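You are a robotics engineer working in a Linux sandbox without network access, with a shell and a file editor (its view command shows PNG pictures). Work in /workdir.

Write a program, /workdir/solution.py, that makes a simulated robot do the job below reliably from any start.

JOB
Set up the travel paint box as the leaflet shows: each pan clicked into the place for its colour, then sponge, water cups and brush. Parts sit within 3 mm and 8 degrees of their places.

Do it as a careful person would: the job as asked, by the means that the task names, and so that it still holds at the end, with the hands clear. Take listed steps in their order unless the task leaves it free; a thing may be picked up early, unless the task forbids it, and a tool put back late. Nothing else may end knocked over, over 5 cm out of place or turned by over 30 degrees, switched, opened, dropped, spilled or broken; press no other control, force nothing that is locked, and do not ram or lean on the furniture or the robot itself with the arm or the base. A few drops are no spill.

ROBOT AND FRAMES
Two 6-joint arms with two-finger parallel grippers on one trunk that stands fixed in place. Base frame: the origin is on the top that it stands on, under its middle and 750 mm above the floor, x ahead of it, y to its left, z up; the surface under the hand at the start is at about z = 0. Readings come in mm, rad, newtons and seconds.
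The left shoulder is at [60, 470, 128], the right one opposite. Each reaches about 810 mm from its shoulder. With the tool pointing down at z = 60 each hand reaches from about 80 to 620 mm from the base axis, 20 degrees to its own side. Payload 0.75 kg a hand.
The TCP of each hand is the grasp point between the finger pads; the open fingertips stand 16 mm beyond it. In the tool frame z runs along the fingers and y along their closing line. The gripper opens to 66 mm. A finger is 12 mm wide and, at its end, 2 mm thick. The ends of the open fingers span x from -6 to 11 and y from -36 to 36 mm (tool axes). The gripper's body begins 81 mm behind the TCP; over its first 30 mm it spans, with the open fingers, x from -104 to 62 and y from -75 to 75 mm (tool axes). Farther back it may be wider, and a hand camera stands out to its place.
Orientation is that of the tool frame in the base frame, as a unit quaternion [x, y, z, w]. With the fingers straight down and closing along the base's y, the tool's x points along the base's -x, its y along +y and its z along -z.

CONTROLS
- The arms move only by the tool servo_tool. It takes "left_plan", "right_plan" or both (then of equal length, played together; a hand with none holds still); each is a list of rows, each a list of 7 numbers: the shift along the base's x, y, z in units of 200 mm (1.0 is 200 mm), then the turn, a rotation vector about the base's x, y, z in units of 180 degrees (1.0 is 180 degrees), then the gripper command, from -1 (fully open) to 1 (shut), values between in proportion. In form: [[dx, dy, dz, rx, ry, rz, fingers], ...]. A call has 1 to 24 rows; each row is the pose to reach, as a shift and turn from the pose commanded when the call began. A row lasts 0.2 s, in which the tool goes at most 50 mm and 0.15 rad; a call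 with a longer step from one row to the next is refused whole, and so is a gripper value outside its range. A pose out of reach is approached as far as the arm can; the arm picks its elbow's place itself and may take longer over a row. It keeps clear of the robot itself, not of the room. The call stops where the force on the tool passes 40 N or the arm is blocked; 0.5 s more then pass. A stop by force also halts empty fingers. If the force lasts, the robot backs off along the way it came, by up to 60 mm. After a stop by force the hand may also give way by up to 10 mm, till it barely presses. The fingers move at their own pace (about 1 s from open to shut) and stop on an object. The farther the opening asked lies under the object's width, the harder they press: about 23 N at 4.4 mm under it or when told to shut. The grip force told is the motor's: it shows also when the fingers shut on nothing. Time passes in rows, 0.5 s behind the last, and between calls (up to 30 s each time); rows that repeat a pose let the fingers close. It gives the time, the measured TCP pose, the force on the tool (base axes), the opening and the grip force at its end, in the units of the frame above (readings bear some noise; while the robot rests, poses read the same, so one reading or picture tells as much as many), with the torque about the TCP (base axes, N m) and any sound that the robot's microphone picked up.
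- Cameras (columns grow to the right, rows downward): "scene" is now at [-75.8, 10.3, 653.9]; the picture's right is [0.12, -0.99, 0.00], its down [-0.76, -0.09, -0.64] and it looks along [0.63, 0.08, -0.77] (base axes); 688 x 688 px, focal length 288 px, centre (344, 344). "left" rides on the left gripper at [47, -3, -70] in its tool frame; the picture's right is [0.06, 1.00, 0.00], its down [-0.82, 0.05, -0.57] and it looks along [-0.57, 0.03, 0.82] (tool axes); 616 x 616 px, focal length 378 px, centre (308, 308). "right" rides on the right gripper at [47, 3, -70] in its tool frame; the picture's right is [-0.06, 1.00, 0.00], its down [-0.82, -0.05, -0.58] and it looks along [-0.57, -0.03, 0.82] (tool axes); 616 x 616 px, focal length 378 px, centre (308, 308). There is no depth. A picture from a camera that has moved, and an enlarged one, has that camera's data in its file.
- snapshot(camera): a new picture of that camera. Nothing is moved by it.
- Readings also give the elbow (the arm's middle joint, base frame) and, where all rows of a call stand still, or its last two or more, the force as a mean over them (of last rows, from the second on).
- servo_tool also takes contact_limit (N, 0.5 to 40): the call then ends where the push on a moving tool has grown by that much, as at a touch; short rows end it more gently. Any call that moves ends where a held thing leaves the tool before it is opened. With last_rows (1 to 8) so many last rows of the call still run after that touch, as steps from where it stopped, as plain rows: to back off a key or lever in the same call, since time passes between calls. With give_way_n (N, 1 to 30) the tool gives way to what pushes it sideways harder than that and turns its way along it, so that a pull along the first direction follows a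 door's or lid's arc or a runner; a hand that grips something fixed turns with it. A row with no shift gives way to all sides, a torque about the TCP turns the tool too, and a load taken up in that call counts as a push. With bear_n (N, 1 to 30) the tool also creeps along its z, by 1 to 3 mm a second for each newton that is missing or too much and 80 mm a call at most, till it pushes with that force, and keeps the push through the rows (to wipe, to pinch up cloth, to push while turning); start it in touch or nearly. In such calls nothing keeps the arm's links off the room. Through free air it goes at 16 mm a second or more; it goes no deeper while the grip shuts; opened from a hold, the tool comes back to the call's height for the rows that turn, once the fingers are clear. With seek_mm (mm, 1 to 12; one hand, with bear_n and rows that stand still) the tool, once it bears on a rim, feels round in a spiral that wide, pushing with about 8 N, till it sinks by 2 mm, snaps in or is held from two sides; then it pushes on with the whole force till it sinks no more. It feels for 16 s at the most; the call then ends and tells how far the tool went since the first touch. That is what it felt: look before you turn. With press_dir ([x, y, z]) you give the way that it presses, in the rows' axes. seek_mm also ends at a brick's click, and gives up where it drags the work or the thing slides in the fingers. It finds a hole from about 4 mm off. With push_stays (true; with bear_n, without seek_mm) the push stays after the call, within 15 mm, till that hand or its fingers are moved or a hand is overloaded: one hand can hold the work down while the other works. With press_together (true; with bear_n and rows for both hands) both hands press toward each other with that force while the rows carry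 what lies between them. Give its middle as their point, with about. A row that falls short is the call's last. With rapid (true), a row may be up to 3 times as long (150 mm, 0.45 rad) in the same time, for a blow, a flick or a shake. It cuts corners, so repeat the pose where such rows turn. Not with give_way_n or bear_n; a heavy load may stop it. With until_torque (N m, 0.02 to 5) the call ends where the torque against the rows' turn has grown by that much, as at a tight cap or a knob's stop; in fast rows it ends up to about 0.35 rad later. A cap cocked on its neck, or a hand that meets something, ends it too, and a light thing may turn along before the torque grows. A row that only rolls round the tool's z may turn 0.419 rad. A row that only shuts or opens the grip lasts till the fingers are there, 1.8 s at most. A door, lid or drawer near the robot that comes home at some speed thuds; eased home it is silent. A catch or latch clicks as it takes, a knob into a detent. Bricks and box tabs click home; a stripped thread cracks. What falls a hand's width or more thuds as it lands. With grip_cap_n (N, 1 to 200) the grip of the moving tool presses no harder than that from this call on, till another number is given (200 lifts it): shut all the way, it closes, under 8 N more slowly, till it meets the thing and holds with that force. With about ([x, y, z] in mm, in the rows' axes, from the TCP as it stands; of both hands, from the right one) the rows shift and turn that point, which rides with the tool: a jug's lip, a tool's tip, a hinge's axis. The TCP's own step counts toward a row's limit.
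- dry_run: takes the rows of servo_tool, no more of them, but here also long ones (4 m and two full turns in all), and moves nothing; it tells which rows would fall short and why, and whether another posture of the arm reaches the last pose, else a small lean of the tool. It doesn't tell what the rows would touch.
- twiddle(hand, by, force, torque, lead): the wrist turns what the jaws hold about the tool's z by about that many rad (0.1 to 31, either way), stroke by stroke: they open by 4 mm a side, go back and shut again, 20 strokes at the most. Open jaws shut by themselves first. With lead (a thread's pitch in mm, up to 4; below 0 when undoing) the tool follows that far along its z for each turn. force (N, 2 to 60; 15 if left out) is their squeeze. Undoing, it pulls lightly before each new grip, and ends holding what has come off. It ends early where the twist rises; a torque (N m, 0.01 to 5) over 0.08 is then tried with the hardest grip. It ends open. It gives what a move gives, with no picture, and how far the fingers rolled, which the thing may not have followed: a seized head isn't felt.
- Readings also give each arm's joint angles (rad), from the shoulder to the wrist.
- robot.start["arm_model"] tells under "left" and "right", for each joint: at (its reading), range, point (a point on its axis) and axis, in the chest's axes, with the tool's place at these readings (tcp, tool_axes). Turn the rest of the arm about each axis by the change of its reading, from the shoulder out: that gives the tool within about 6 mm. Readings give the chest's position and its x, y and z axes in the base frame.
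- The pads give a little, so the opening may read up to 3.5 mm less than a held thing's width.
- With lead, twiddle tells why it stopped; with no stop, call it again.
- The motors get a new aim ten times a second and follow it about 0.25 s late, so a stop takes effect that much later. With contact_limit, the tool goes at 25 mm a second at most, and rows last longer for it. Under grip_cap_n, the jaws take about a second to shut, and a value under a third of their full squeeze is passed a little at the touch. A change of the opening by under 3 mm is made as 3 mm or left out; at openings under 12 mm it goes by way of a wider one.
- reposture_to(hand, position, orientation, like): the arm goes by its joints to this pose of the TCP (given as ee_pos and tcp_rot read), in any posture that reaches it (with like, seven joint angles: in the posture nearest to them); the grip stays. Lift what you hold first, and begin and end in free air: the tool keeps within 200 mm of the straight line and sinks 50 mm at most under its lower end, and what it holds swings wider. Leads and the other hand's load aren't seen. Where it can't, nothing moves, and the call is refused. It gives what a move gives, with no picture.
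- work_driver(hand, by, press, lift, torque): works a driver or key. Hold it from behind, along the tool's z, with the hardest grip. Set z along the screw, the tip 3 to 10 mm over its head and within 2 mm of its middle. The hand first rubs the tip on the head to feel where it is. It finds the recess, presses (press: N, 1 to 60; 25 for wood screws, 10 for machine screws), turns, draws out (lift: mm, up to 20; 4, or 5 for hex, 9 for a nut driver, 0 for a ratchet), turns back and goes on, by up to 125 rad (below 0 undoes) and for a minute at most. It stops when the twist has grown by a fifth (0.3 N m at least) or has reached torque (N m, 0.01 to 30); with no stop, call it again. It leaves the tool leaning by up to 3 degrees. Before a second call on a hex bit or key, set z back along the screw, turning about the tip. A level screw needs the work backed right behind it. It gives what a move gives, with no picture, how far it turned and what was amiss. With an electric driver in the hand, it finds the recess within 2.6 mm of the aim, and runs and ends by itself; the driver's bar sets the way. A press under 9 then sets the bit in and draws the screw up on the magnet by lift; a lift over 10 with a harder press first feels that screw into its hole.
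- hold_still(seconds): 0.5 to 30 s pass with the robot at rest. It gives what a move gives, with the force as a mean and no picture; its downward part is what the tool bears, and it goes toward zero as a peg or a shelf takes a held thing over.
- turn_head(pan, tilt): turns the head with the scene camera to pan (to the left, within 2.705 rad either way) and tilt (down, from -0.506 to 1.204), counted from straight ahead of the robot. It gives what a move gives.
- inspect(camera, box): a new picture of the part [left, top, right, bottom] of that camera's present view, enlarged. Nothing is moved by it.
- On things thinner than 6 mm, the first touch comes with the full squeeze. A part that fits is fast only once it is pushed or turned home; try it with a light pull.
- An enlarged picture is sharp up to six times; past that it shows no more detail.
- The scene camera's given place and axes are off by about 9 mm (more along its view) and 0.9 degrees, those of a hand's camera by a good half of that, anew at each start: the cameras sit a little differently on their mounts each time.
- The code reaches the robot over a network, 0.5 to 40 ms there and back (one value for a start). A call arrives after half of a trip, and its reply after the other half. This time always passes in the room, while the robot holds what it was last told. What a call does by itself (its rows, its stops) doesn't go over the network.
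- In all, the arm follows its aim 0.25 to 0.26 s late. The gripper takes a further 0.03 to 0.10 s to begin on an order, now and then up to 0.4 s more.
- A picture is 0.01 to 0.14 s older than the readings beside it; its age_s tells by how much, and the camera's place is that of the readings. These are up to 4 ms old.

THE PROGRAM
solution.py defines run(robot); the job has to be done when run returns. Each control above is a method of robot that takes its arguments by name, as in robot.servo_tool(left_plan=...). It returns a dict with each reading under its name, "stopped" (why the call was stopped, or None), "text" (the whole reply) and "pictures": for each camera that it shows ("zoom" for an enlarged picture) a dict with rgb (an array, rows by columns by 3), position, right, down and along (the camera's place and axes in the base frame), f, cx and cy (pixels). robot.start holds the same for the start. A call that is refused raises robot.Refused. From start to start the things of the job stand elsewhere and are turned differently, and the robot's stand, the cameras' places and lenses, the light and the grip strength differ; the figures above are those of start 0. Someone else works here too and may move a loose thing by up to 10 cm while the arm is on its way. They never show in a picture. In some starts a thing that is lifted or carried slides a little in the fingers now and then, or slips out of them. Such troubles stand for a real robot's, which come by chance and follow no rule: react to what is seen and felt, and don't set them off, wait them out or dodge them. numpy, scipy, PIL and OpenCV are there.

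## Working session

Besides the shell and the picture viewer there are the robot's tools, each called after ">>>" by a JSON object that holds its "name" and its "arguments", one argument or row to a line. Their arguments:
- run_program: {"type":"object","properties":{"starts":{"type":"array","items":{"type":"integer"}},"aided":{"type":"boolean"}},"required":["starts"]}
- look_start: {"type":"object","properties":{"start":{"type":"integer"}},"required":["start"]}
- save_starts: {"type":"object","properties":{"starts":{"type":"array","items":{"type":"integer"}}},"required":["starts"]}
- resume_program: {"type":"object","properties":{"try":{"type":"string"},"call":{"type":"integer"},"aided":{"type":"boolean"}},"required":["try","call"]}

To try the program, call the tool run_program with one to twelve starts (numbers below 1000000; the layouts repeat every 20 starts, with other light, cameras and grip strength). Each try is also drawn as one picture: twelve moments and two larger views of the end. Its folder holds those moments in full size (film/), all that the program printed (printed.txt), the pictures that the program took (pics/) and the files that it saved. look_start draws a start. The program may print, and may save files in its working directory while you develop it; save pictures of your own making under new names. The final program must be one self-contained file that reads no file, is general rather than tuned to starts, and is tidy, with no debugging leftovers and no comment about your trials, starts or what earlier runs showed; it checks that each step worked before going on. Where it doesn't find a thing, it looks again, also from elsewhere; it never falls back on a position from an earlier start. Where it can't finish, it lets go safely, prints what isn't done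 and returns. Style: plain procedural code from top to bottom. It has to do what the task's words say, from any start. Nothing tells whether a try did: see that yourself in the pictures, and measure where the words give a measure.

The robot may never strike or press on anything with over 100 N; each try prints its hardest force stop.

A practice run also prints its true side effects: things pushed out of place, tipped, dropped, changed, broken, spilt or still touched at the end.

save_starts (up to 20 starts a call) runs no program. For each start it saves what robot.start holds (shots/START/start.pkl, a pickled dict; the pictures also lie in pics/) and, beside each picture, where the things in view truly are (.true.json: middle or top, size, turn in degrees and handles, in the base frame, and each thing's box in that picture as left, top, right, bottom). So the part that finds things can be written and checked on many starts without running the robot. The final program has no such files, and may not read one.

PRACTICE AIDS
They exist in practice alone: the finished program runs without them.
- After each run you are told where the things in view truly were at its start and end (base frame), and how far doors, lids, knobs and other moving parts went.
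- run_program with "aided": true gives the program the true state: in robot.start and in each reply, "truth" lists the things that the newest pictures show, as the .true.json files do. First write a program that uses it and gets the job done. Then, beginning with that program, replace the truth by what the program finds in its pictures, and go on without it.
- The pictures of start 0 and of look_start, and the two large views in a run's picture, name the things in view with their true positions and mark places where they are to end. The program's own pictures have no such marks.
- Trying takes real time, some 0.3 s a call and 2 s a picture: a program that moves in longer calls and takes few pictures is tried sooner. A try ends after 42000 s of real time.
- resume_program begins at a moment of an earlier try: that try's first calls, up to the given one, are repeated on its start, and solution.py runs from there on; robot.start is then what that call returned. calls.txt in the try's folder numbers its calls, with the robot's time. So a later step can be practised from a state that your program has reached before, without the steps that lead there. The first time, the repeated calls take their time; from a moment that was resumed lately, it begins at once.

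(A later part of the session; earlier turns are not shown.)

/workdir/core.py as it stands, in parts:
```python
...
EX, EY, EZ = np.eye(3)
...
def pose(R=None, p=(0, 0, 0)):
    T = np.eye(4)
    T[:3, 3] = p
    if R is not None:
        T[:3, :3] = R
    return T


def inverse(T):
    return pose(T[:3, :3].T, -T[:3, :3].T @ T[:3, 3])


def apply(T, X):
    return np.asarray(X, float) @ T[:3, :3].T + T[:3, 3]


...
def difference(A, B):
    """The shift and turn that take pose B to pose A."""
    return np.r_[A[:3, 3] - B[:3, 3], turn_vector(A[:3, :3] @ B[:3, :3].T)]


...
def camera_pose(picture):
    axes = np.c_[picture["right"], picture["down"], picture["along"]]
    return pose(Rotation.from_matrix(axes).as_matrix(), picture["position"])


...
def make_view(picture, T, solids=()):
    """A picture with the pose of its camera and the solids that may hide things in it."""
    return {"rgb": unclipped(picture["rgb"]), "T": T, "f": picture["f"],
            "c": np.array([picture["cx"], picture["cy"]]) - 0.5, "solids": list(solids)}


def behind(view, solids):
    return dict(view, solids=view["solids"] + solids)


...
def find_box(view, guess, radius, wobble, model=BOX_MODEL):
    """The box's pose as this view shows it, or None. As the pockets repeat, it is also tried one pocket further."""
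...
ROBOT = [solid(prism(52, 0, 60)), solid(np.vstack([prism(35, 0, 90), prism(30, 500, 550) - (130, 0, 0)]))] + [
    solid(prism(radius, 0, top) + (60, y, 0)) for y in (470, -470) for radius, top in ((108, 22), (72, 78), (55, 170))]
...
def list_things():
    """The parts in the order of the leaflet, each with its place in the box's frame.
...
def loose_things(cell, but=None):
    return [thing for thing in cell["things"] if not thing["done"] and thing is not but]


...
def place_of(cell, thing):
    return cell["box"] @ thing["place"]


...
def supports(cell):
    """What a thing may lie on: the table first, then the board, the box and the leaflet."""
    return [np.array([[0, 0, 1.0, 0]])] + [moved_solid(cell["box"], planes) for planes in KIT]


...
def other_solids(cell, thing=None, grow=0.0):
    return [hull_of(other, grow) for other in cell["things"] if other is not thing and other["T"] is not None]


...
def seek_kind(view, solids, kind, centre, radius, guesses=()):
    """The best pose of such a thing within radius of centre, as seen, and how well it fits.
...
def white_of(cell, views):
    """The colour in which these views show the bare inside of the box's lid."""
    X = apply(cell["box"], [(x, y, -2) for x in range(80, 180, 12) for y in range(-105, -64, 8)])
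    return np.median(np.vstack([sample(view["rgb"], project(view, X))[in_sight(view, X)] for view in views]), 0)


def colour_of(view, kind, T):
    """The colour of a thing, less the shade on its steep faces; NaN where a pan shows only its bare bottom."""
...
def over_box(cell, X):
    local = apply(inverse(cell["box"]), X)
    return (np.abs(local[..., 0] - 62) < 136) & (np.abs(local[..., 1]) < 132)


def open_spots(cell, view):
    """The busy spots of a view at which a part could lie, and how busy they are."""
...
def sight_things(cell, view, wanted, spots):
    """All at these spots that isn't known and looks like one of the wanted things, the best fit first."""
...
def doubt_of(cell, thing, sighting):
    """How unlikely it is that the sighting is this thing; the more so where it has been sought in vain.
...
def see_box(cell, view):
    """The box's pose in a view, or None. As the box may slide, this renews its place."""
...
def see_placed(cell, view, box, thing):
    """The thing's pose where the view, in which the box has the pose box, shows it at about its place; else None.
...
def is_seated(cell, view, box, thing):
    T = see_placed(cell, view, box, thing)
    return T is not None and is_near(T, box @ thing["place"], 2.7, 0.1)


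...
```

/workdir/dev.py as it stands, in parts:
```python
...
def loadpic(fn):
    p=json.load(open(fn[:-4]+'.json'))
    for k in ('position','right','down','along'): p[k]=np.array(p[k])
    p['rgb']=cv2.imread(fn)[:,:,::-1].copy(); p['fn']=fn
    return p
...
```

View /tmp/a.png

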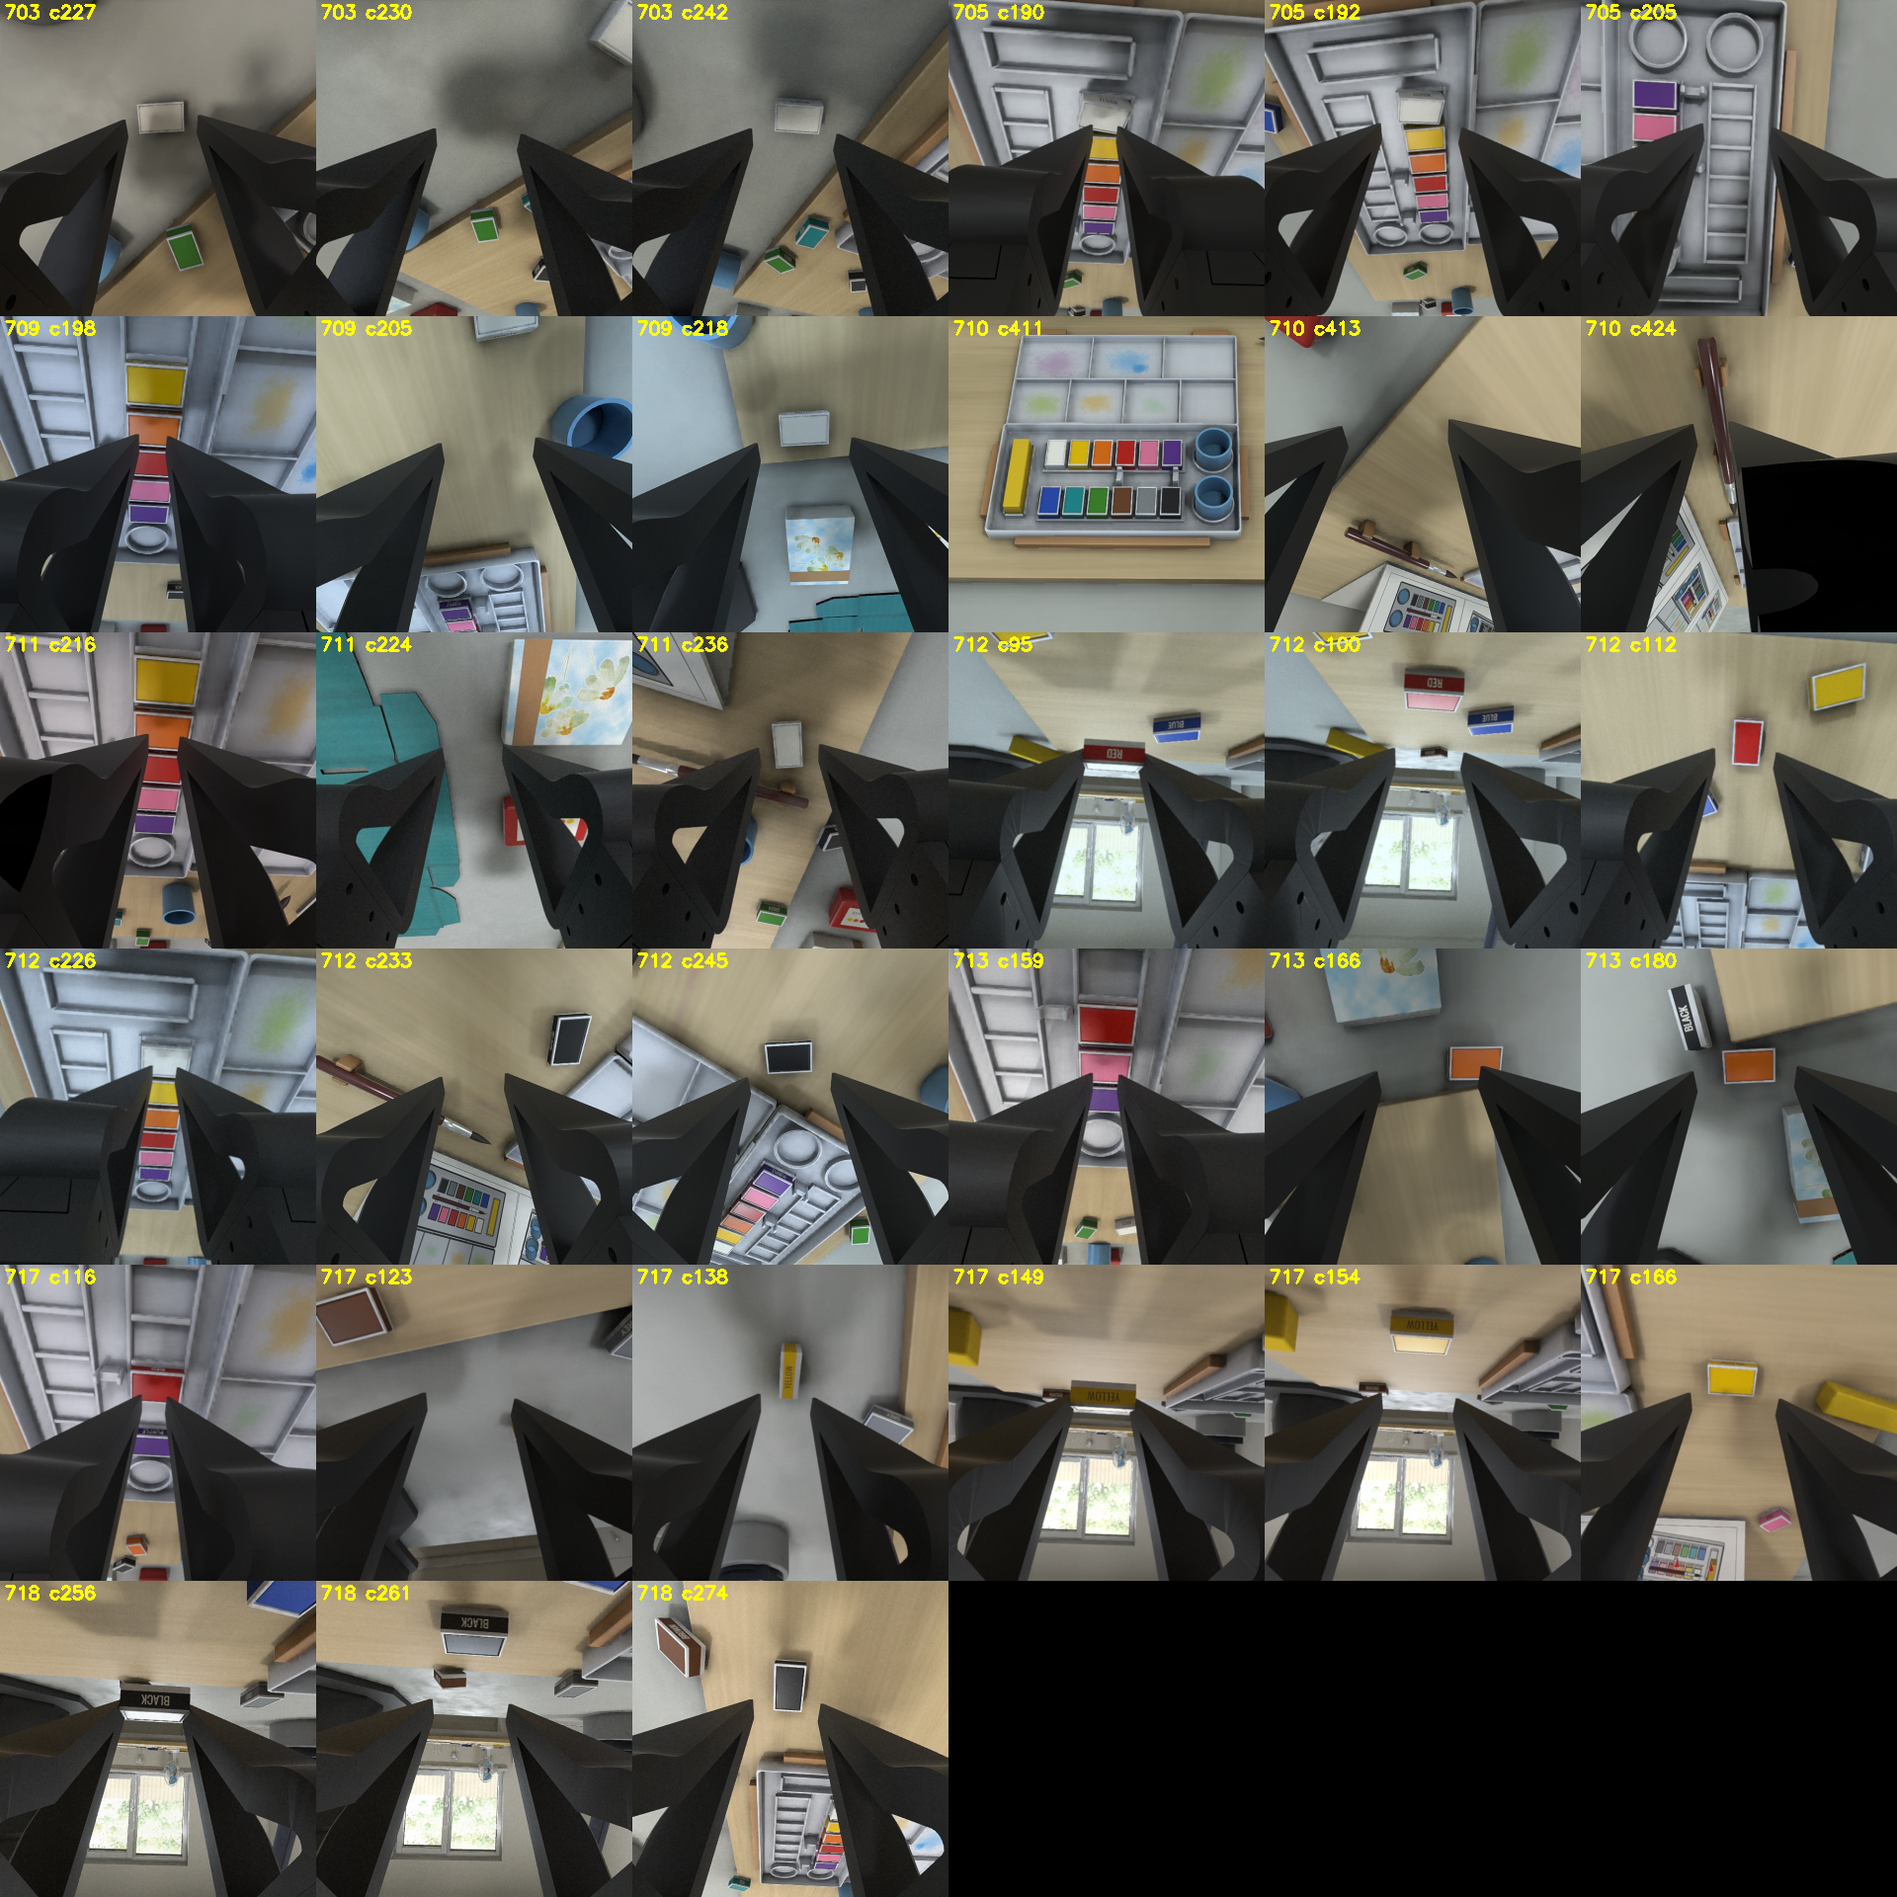

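View /tmp/b.png

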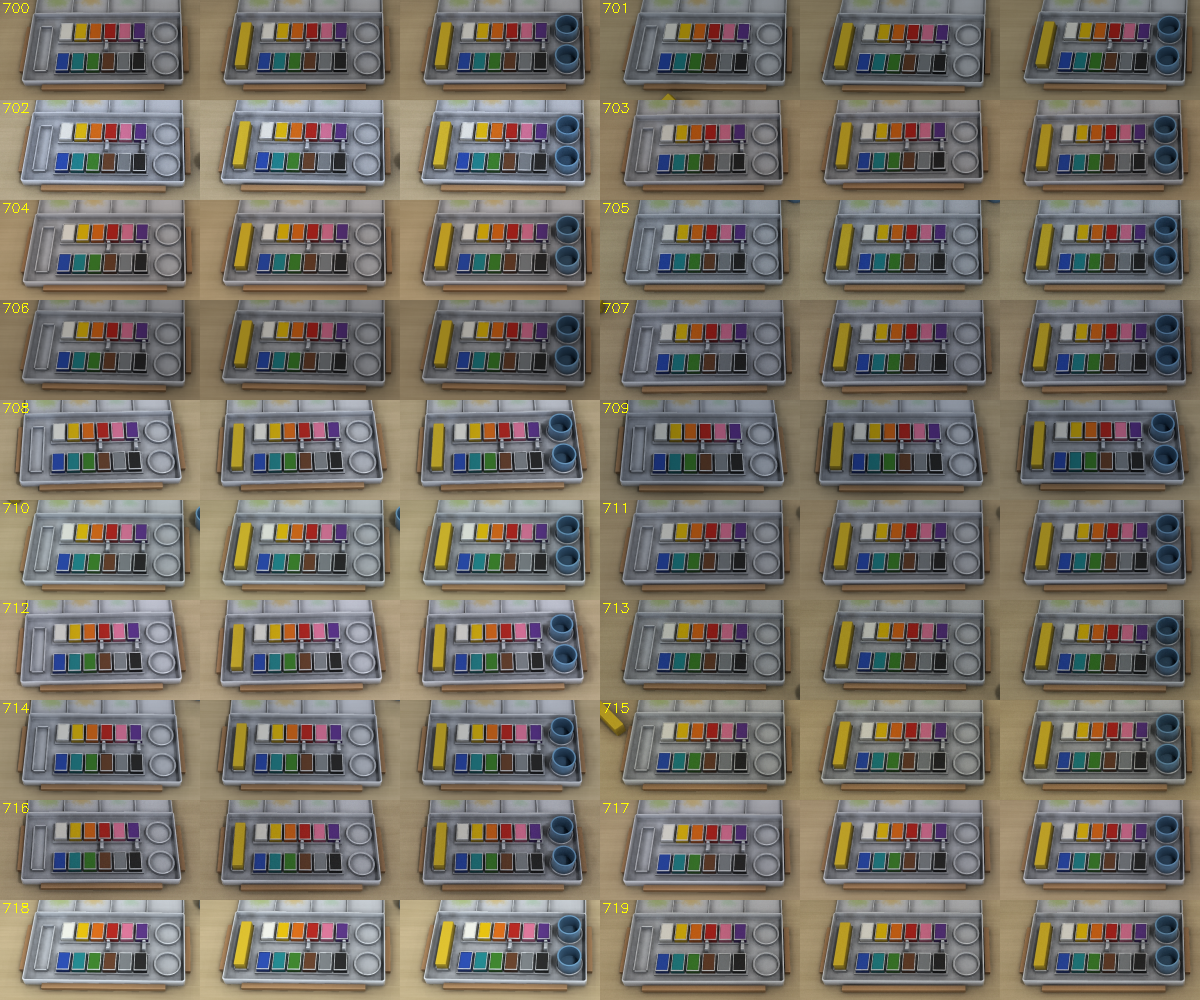

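```bash
cd /workdir && export OMP_NUM_THREADS=1 OPENBLAS_NUM_THREADS=1 && cat > t_fin3.py <<'E'
import glob,os,cv2,numpy as np
rows=[]
for s,a,b in ((705,176,232),(700,456,497),(701,444,481),(718,514,562)):
    d=glob.glob('runs/0[45][90]_start%d'%s)[0]
    P=[c for c in (l.split() for l in open(d+'/calls.txt')) if c[3] in('snapshot','inspect')]
    fs=sorted(glob.glob(d+'/pics/*.png'),key=lambda f:int(os.path.basename(f).split('_')[0]))[3:]
    t=[]
    for c,f in zip(P,fs):
        if a<=int(c[0])<=b and c[3]=='snapshot':
            im=cv2.resize(cv2.imread(f)[30:430,108:508],(300,300),interpolation=cv2.INTER_AREA); cv2.putText(im,'%s c%s'%(s,c[0]),(4,18),0,.6,(0,255,255),2); t.append(im)
    t+=[0*t[0]]*(-len(t)%6); rows+=[np.hstack(t[i:i+6]) for i in range(0,len(t),6)]
cv2.imwrite('/tmp/a.png',np.vstack(rows))
E
python t_fin3.py
```

```text
(no output)
```

View /tmp/a.png

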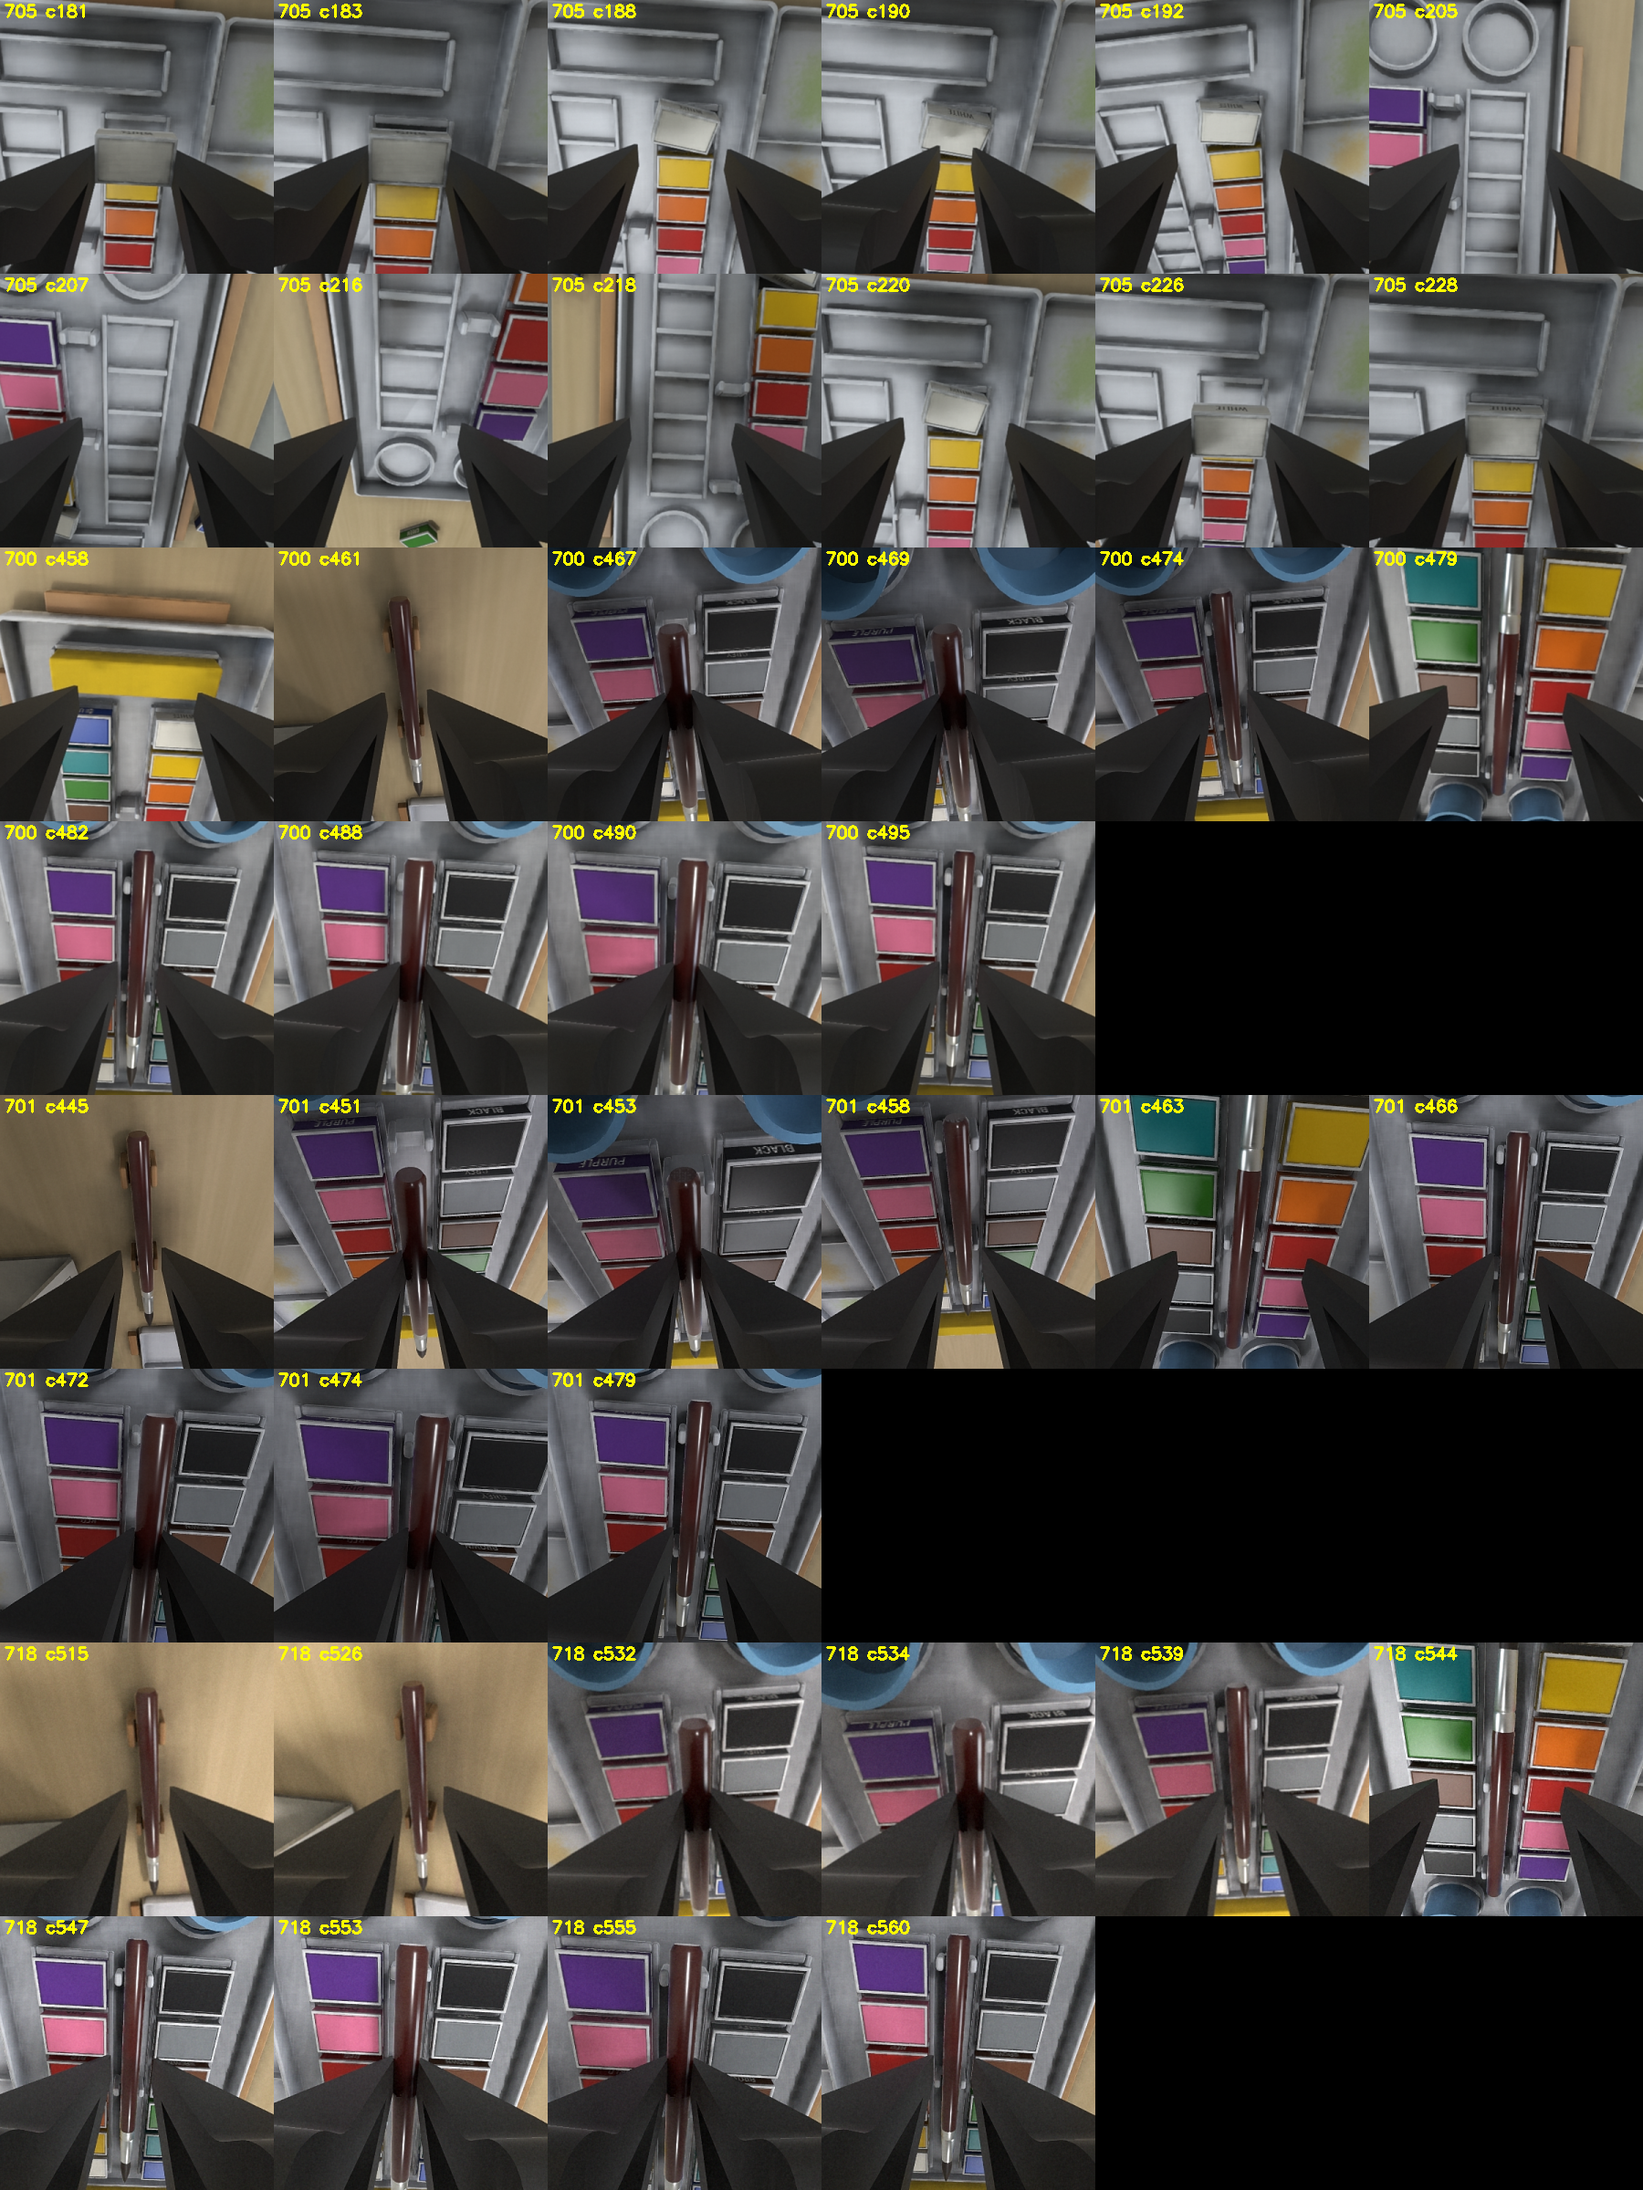

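```bash
cd /workdir && export OMP_NUM_THREADS=1 OPENBLAS_NUM_THREADS=1 && sed -n 190,222p runs/049_start705/calls.txt | awk '{printf "%s:%s:%s ",$1,$2,$4}'; echo; cat > t_w8.py <<'E'
from dev2 import *
import core
np.set_printoptions(linewidth=200,suppress=True,precision=2)
d='runs/049_start705'
P=[c for c in (l.split() for l in open(d+'/calls.txt')) if c[3] in('snapshot','inspect')]
fs=sorted(glob.glob(d+'/pics/*.png'),key=lambda f:int(os.path.basename(f).split('_')[0]))[3:]
F={int(c[0]):f for c,f in zip(P,fs)}
def mos(ns):
    ps=[loadpic(F[n]) for n in ns]; ys=sorted({round(p['cy']) for p in ps},reverse=True)
    rgb=np.vstack([np.hstack([p['rgb'] for p in ps if round(p['cy'])==y]) for y in ys])
    return make_view(dict(ps[0],rgb=rgb),camera_pose(loadpic(F[8])))
first=[int(c[0]) for c in P if c[3]=='inspect' and int(c[0])<25]; later=[int(c[0]) for c in P if c[3]=='inspect' and 190<int(c[0])<205]
b,v=mos(first),mos(later)
true=pose(p=(292,91,18)); B=find_box(b,true,60,.1); b['T']=v['T']=true@inverse(B)@b['T']
cell=dict(box=true,things=list_things(),clutter=[],box_missed=0); b['white']=v['white']=white_of(cell,[b]); cell['bare']=b
for t in cell['things'][:5]: t.update(done=True,T=place_of(cell,t))
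print(see_box(cell,v)[:3,3]); w=cell['things'][5]; w['missed_at']=[place_of(cell,w)[:3,3]]
view=behind(v, supports(cell)[1:3]+ROBOT); spots,busy=open_spots(cell,view); spots=spots[over_box(cell,spots)]
for s in sight_things(cell,view,loose_things(cell),spots): print(apply(inverse(cell['box']),s['T'][:3,3]),'tilt %.0f'%np.degrees(np.arccos(s['T'][2,2])),s['colour'],colour_of(b,'pan',s['T']),'merit %.0f doubt %.2f'%(s['merit'],doubt_of(cell,w,s)))
E
timeout 500 python t_w8.py
```

```text
190:403.0:snapshot 191:406.3:servo_tool 192:406.3:snapshot 193:412.3:servo_tool 194:413.2:servo_tool 195:413.3:inspect 196:413.3:inspect 197:413.4:inspect 198:413.4:inspect 199:413.5:inspect 200:413.6:inspect 201:413.6:inspect 202:413.7:inspect 203:449.0:servo_tool 204:450.4:servo_tool 205:450.4:snapshot 206:454.3:servo_tool 207:454.3:snapshot 208:455.7:servo_tool 209:458.1:servo_tool 210:460.4:servo_tool 211:461.2:servo_tool 212:462.3:servo_tool 213:464.5:servo_tool 214:470.1:servo_tool 215:472.2:servo_tool 216:472.2:snapshot 217:482.4:servo_tool 218:482.5:snapshot 219:485.7:servo_tool 220:485.7:snapshot 221:487.2:servo_tool 222:491.2:servo_tool 
[294.48  91.53  17.84]
[ 18.33 -53.8   15.81] tilt 2 [0.43 0.26 0.63] [0.82 0.82 0.84] merit 62 doubt 9.00
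[-71.1  -21.68  21.1 ] tilt 78 [0.86 0.85 0.68] [1.09 1.06 1.06] merit 55 doubt 9.00
[ -3.32 -39.94  11.57] tilt 120 [0.27 0.15 0.38] [0.95 0.95 0.96] merit 40 doubt 9.00
[-31.56 -30.91   5.86] tilt 180 [1.66 1.65 1.67] [1.42 1.43 1.45] merit 40 doubt 0.53
[ -5.11 -14.53  14.52] tilt 118 [0.73 0.72 0.73] [0.85 0.86 0.87] merit 39 doubt 9.00
[-31.59  -8.11   6.04] tilt 179 [1.71 1.7  1.71] [1.54 1.52 1.54] merit 38 doubt 0.59
```

```bash
cd /workdir && export OMP_NUM_THREADS=1 OPENBLAS_NUM_THREADS=1 && sed -i '$d' t_w8.py && cat >> t_w8.py <<'E'
T=see_placed(cell,v,cell['box'],w); print(None if T is None else difference(T,place_of(cell,w))*[1,1,1,57,57,57], is_seated(cell,v,cell['box'],w))
P0=place_of(cell,w)[:3,3]; print(spots[np.argsort(np.linalg.norm(spots-P0,axis=1))[:3]]-P0)
T,share,L=seek_kind(view,supports(cell)+other_solids(cell,w),'pan',P0+3*EZ,20); print(difference(T,place_of(cell,w))*[1,1,1,57,57,57],share,L,colour_of(v,'pan',T),colour_of(b,'pan',T))
E
timeout 500 python t_w8.py
```

```text
[294.48  91.53  17.84]
None False
[[ -8.96 -13.17  -1.  ]
 [ -8.91  13.93  -1.  ]
 [ 16.37 -30.07  -1.  ]]
[ -7.6  -25.42  11.08   0.27   1.29   0.05] 0.7806449472059146 206.96267862529754 [1.2  0.96 0.1 ] [0.85 0.86 0.88]
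```

```bash
cd /workdir && ls -la solution.py && wc -l solution.py && python3 -m py_compile solution.py && echo compiled && ls -d runs/* | tail -5 && for d in $(ls -d runs/049* runs/050* 2>/dev/null | head -40); do find $d -maxdepth 2 -name 'solution*.py' | head -1 | xargs -r md5sum; done | sort | uniq -c -w 32 | head; md5sum solution.py; grep -n -i -E 'open\(|pickle|truth|imwrite|\.save|np\.load|devhook|TODO|debug|start [0-9]+|trial' solution.py | head -20
```

```text
-rw-r--r-- 1 agent agent 92267 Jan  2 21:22 solution.py
1901 solution.py
compiled
runs/050_start715
runs/050_start716
runs/050_start717
runs/050_start718
runs/050_start719
     20 cc9ade4f5bfd5600fa29ae659ecdb6a0  runs/049_start700/solution.py
cc9ade4f5bfd5600fa29ae659ecdb6a0  solution.py
```

```bash
cd /workdir && sed -n 1,90p solution.py && echo ...... && tail -120 solution.py
```

```text
"""Sets up the travel paint box: the twelve pans, then the sponge, the water cups and the brush.

The robot finds the box, calibrates its arms and cameras on it, and finds the parts by their edges and
colours. Each part is taken to its place, by way of a free spot where it must be turned over or change
hands, and is then looked at; a pan is also pressed until it is heard to click, the sponge patted down.

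Lengths are in mm. A pose is a 4 x 4 matrix in the base frame unless another is named. The dict "cell"
holds what is known of the robot and the things on the table.
"""

import cv2
import numpy as np
from scipy.ndimage import gaussian_filter1d
from scipy.optimize import least_squares, linear_sum_assignment
from scipy.sparse import csr_matrix
from scipy.spatial import ConvexHull
from scipy.spatial.transform import Rotation

SIDE = {"left": 1, "right": -1}
EX, EY, EZ = np.eye(3)
DOWN = np.diag([-1.0, 1.0, -1.0])


# ---------------------------------------------------------------- geometry

def turn(vector):
    return Rotation.from_rotvec(np.asarray(vector, float)).as_matrix()


def turn_vector(R):
    return Rotation.from_matrix(R).as_rotvec()


def pose(R=None, p=(0, 0, 0)):
    T = np.eye(4)
    T[:3, 3] = p
    if R is not None:
        T[:3, :3] = R
    return T


def inverse(T):
    return pose(T[:3, :3].T, -T[:3, :3].T @ T[:3, 3])


def apply(T, X):
    return np.asarray(X, float) @ T[:3, :3].T + T[:3, 3]


def shifted(T, d):
    return T + pose(p=d) - np.eye(4)


def nudged(T, x):
    """T shifted by x[:3] and turned about its own origin by x[3:]."""
    return pose(turn(x[3:]) @ T[:3, :3], T[:3, 3] + x[:3])


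def difference(A, B):
    """The shift and turn that take pose B to pose A."""
    return np.r_[A[:3, 3] - B[:3, 3], turn_vector(A[:3, :3] @ B[:3, :3].T)]


def is_near(A, B, mm, rad=np.inf):
    d = difference(A, B)
    return np.linalg.norm(d[:3]) < mm and np.linalg.norm(d[3:]) < rad


def unit(v):
    return v / (np.linalg.norm(v, axis=-1, keepdims=True) + 1e-12)


def corners(low, high):
    return np.array([(x, y, z) for x in (low[0], high[0]) for y in (low[1], high[1])
                     for z in (low[2], high[2])], float)


def spins(count):
    return [turn(a * EZ) for a in np.arange(count) * 2 * np.pi / count]


def prism(radius, low, high, sides=12):
    return np.array([R @ (radius, 0, z) for R in spins(sides) for z in (low, high)])


def solid(points):
    """The convex hull of points as planes: inside is where all are negative."""
    return np.unique(ConvexHull(points).equations.round(6), axis=0)


......
    return patted


def settle(cell, thing):
    """Makes sure of a part that lies at its place: it is looked at, and pressed home if that is still to do."""
    if thing["pressed"]:
        look_from_above(cell, thing, 45)
    elif thing["kind"] == "sponge":
        thing["pressed"] = pat_down(cell, thing)
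    else:
        thing["pressed"] = click_in(cell, thing) or thing["seated"] and click_in(cell, thing)


# ---------------------------------------------------------------- the job

TIME_LIMIT = 6000


def must_stop(cell):
    """Whether time is up, or both the hands and the head have looked for the box in vain."""
    return cell["reply"]["time"] > TIME_LIMIT or cell["box_missed"] > 4


def advance(cell, thing):
    """Takes the thing a step on. Where no grasp has room or several have failed, it is dragged clear.

    If even that can't be done, tighter grasps are allowed from then on."""
    has_way = move_once(cell, thing) or make_room(cell, thing)
    if thing["T"] is not None and (not has_way or len(thing["failed"]) > 2):
        if not drag_clear(cell, thing) and not has_way:
            cell["clutter"], thing["slack"] = [], min(thing["slack"] + 1.5, 4.5)


def install(cell, thing):
    """Works on one part until it sits in its place, pressed home."""
    thing.update(seated=False, missed_at=[], slack=0.0)
    for _ in range(10):
        if must_stop(cell):
            break
        if thing["T"] is None or cell["box_missed"]:
            search(cell, thing)
        if thing["T"] is None:
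            break
        if not is_home(thing) and is_near(thing["T"], place_of(cell, thing), 8):
            settle(cell, thing)
        if is_home(thing):
            break
        if thing["T"] is not None:
            advance(cell, thing)
    thing["done"] = is_home(thing)


def check_box(cell):
    """Presses in any pan that was heard to pop out. A part that the head doesn't see in place is looked at closely."""
    pans = [thing for thing in cell["things"] if thing["kind"] == "pan" and thing["done"]]
    for thing in pans[::-1]:
        if cell["clicks"] < len(pans):
            click_in(cell, thing)
            thing["done"] = thing["seated"]
    park(cell, SIDE)
    view = scene_view(cell, apply(cell["box"], corners((-70, -125, -5), (70, 125, 25))))
    box = see_box(cell, view)
    for thing in cell["things"]:
        if thing["done"] and (box is None or not is_seated(cell, view, box, thing)):
            thing["done"] = look_from_above(cell, thing, 45) is not None


def complete(cell, things):
    """Puts in those of these parts that aren't in, then checks the box. Returns whether all of them are in."""
    for _ in range(5):
        for thing in things:
            if not thing["done"]:
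                install(cell, thing)
        check_box(cell)
        if all(thing["done"] for thing in things):
            return True
    return False


def get_ready(cell):
    """Finds the box, calibrates the arms and the head on it, and finds the parts."""
    for hand in SIDE:
        reset_aim(cell, hand)
        if not any(move_to(cell, hand, [parking_pose(hand)], 40) for _ in range(3)):
            return False
        reset_aim(cell, hand)
    found = seek_box(cell)
    if found is None:
        return False
    view, box = found
    set_box(cell, box)
    cell["box_guess"] = cell["box"]
    for hand in SIDE:
        take_turn(cell, hand, 66)
        if not (calibrate(cell, hand) or calibrate(cell, hand)):
            return False
    view["T"] = cell["head"]["T"] = cell["box"] @ inverse(box) @ view["T"]
    view["white"] = cell["head"]["white"] = white_of(cell, [view])
    note_clutter(cell, survey(cell, view))
    search_with_hands(cell, cell["things"])
    cell["bare"] = view
    return True


def run(robot):
    things = list_things()
    cell = {"robot": robot, "reply": robot.start, "things": things, "clicks": 0, "sightings": [], "clutter": []}
    for hand in SIDE:
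        tool = read_pose(cell, hand)
        cell[hand] = {"aim": tool, "grip": -1.0, "ways": np.zeros(6), "trim": np.zeros((2, 6)), "errors": np.zeros(18),
                      "mount": inverse(tool) @ camera_pose(robot.start["pictures"][hand]), "white": None}
    if get_ready(cell):
        due = []
        for kind in ("pan", "sponge", "cup", "brush"):
            due += [thing for thing in things if thing["kind"] == kind]
            if not complete(cell, due):
                break
    park(cell, SIDE if "box" in cell else ())
    missing = [thing["name"] for thing in loose_things(cell)]
    print("Not done: " + ", ".join(missing) if missing else "The paint box is set up.")
```

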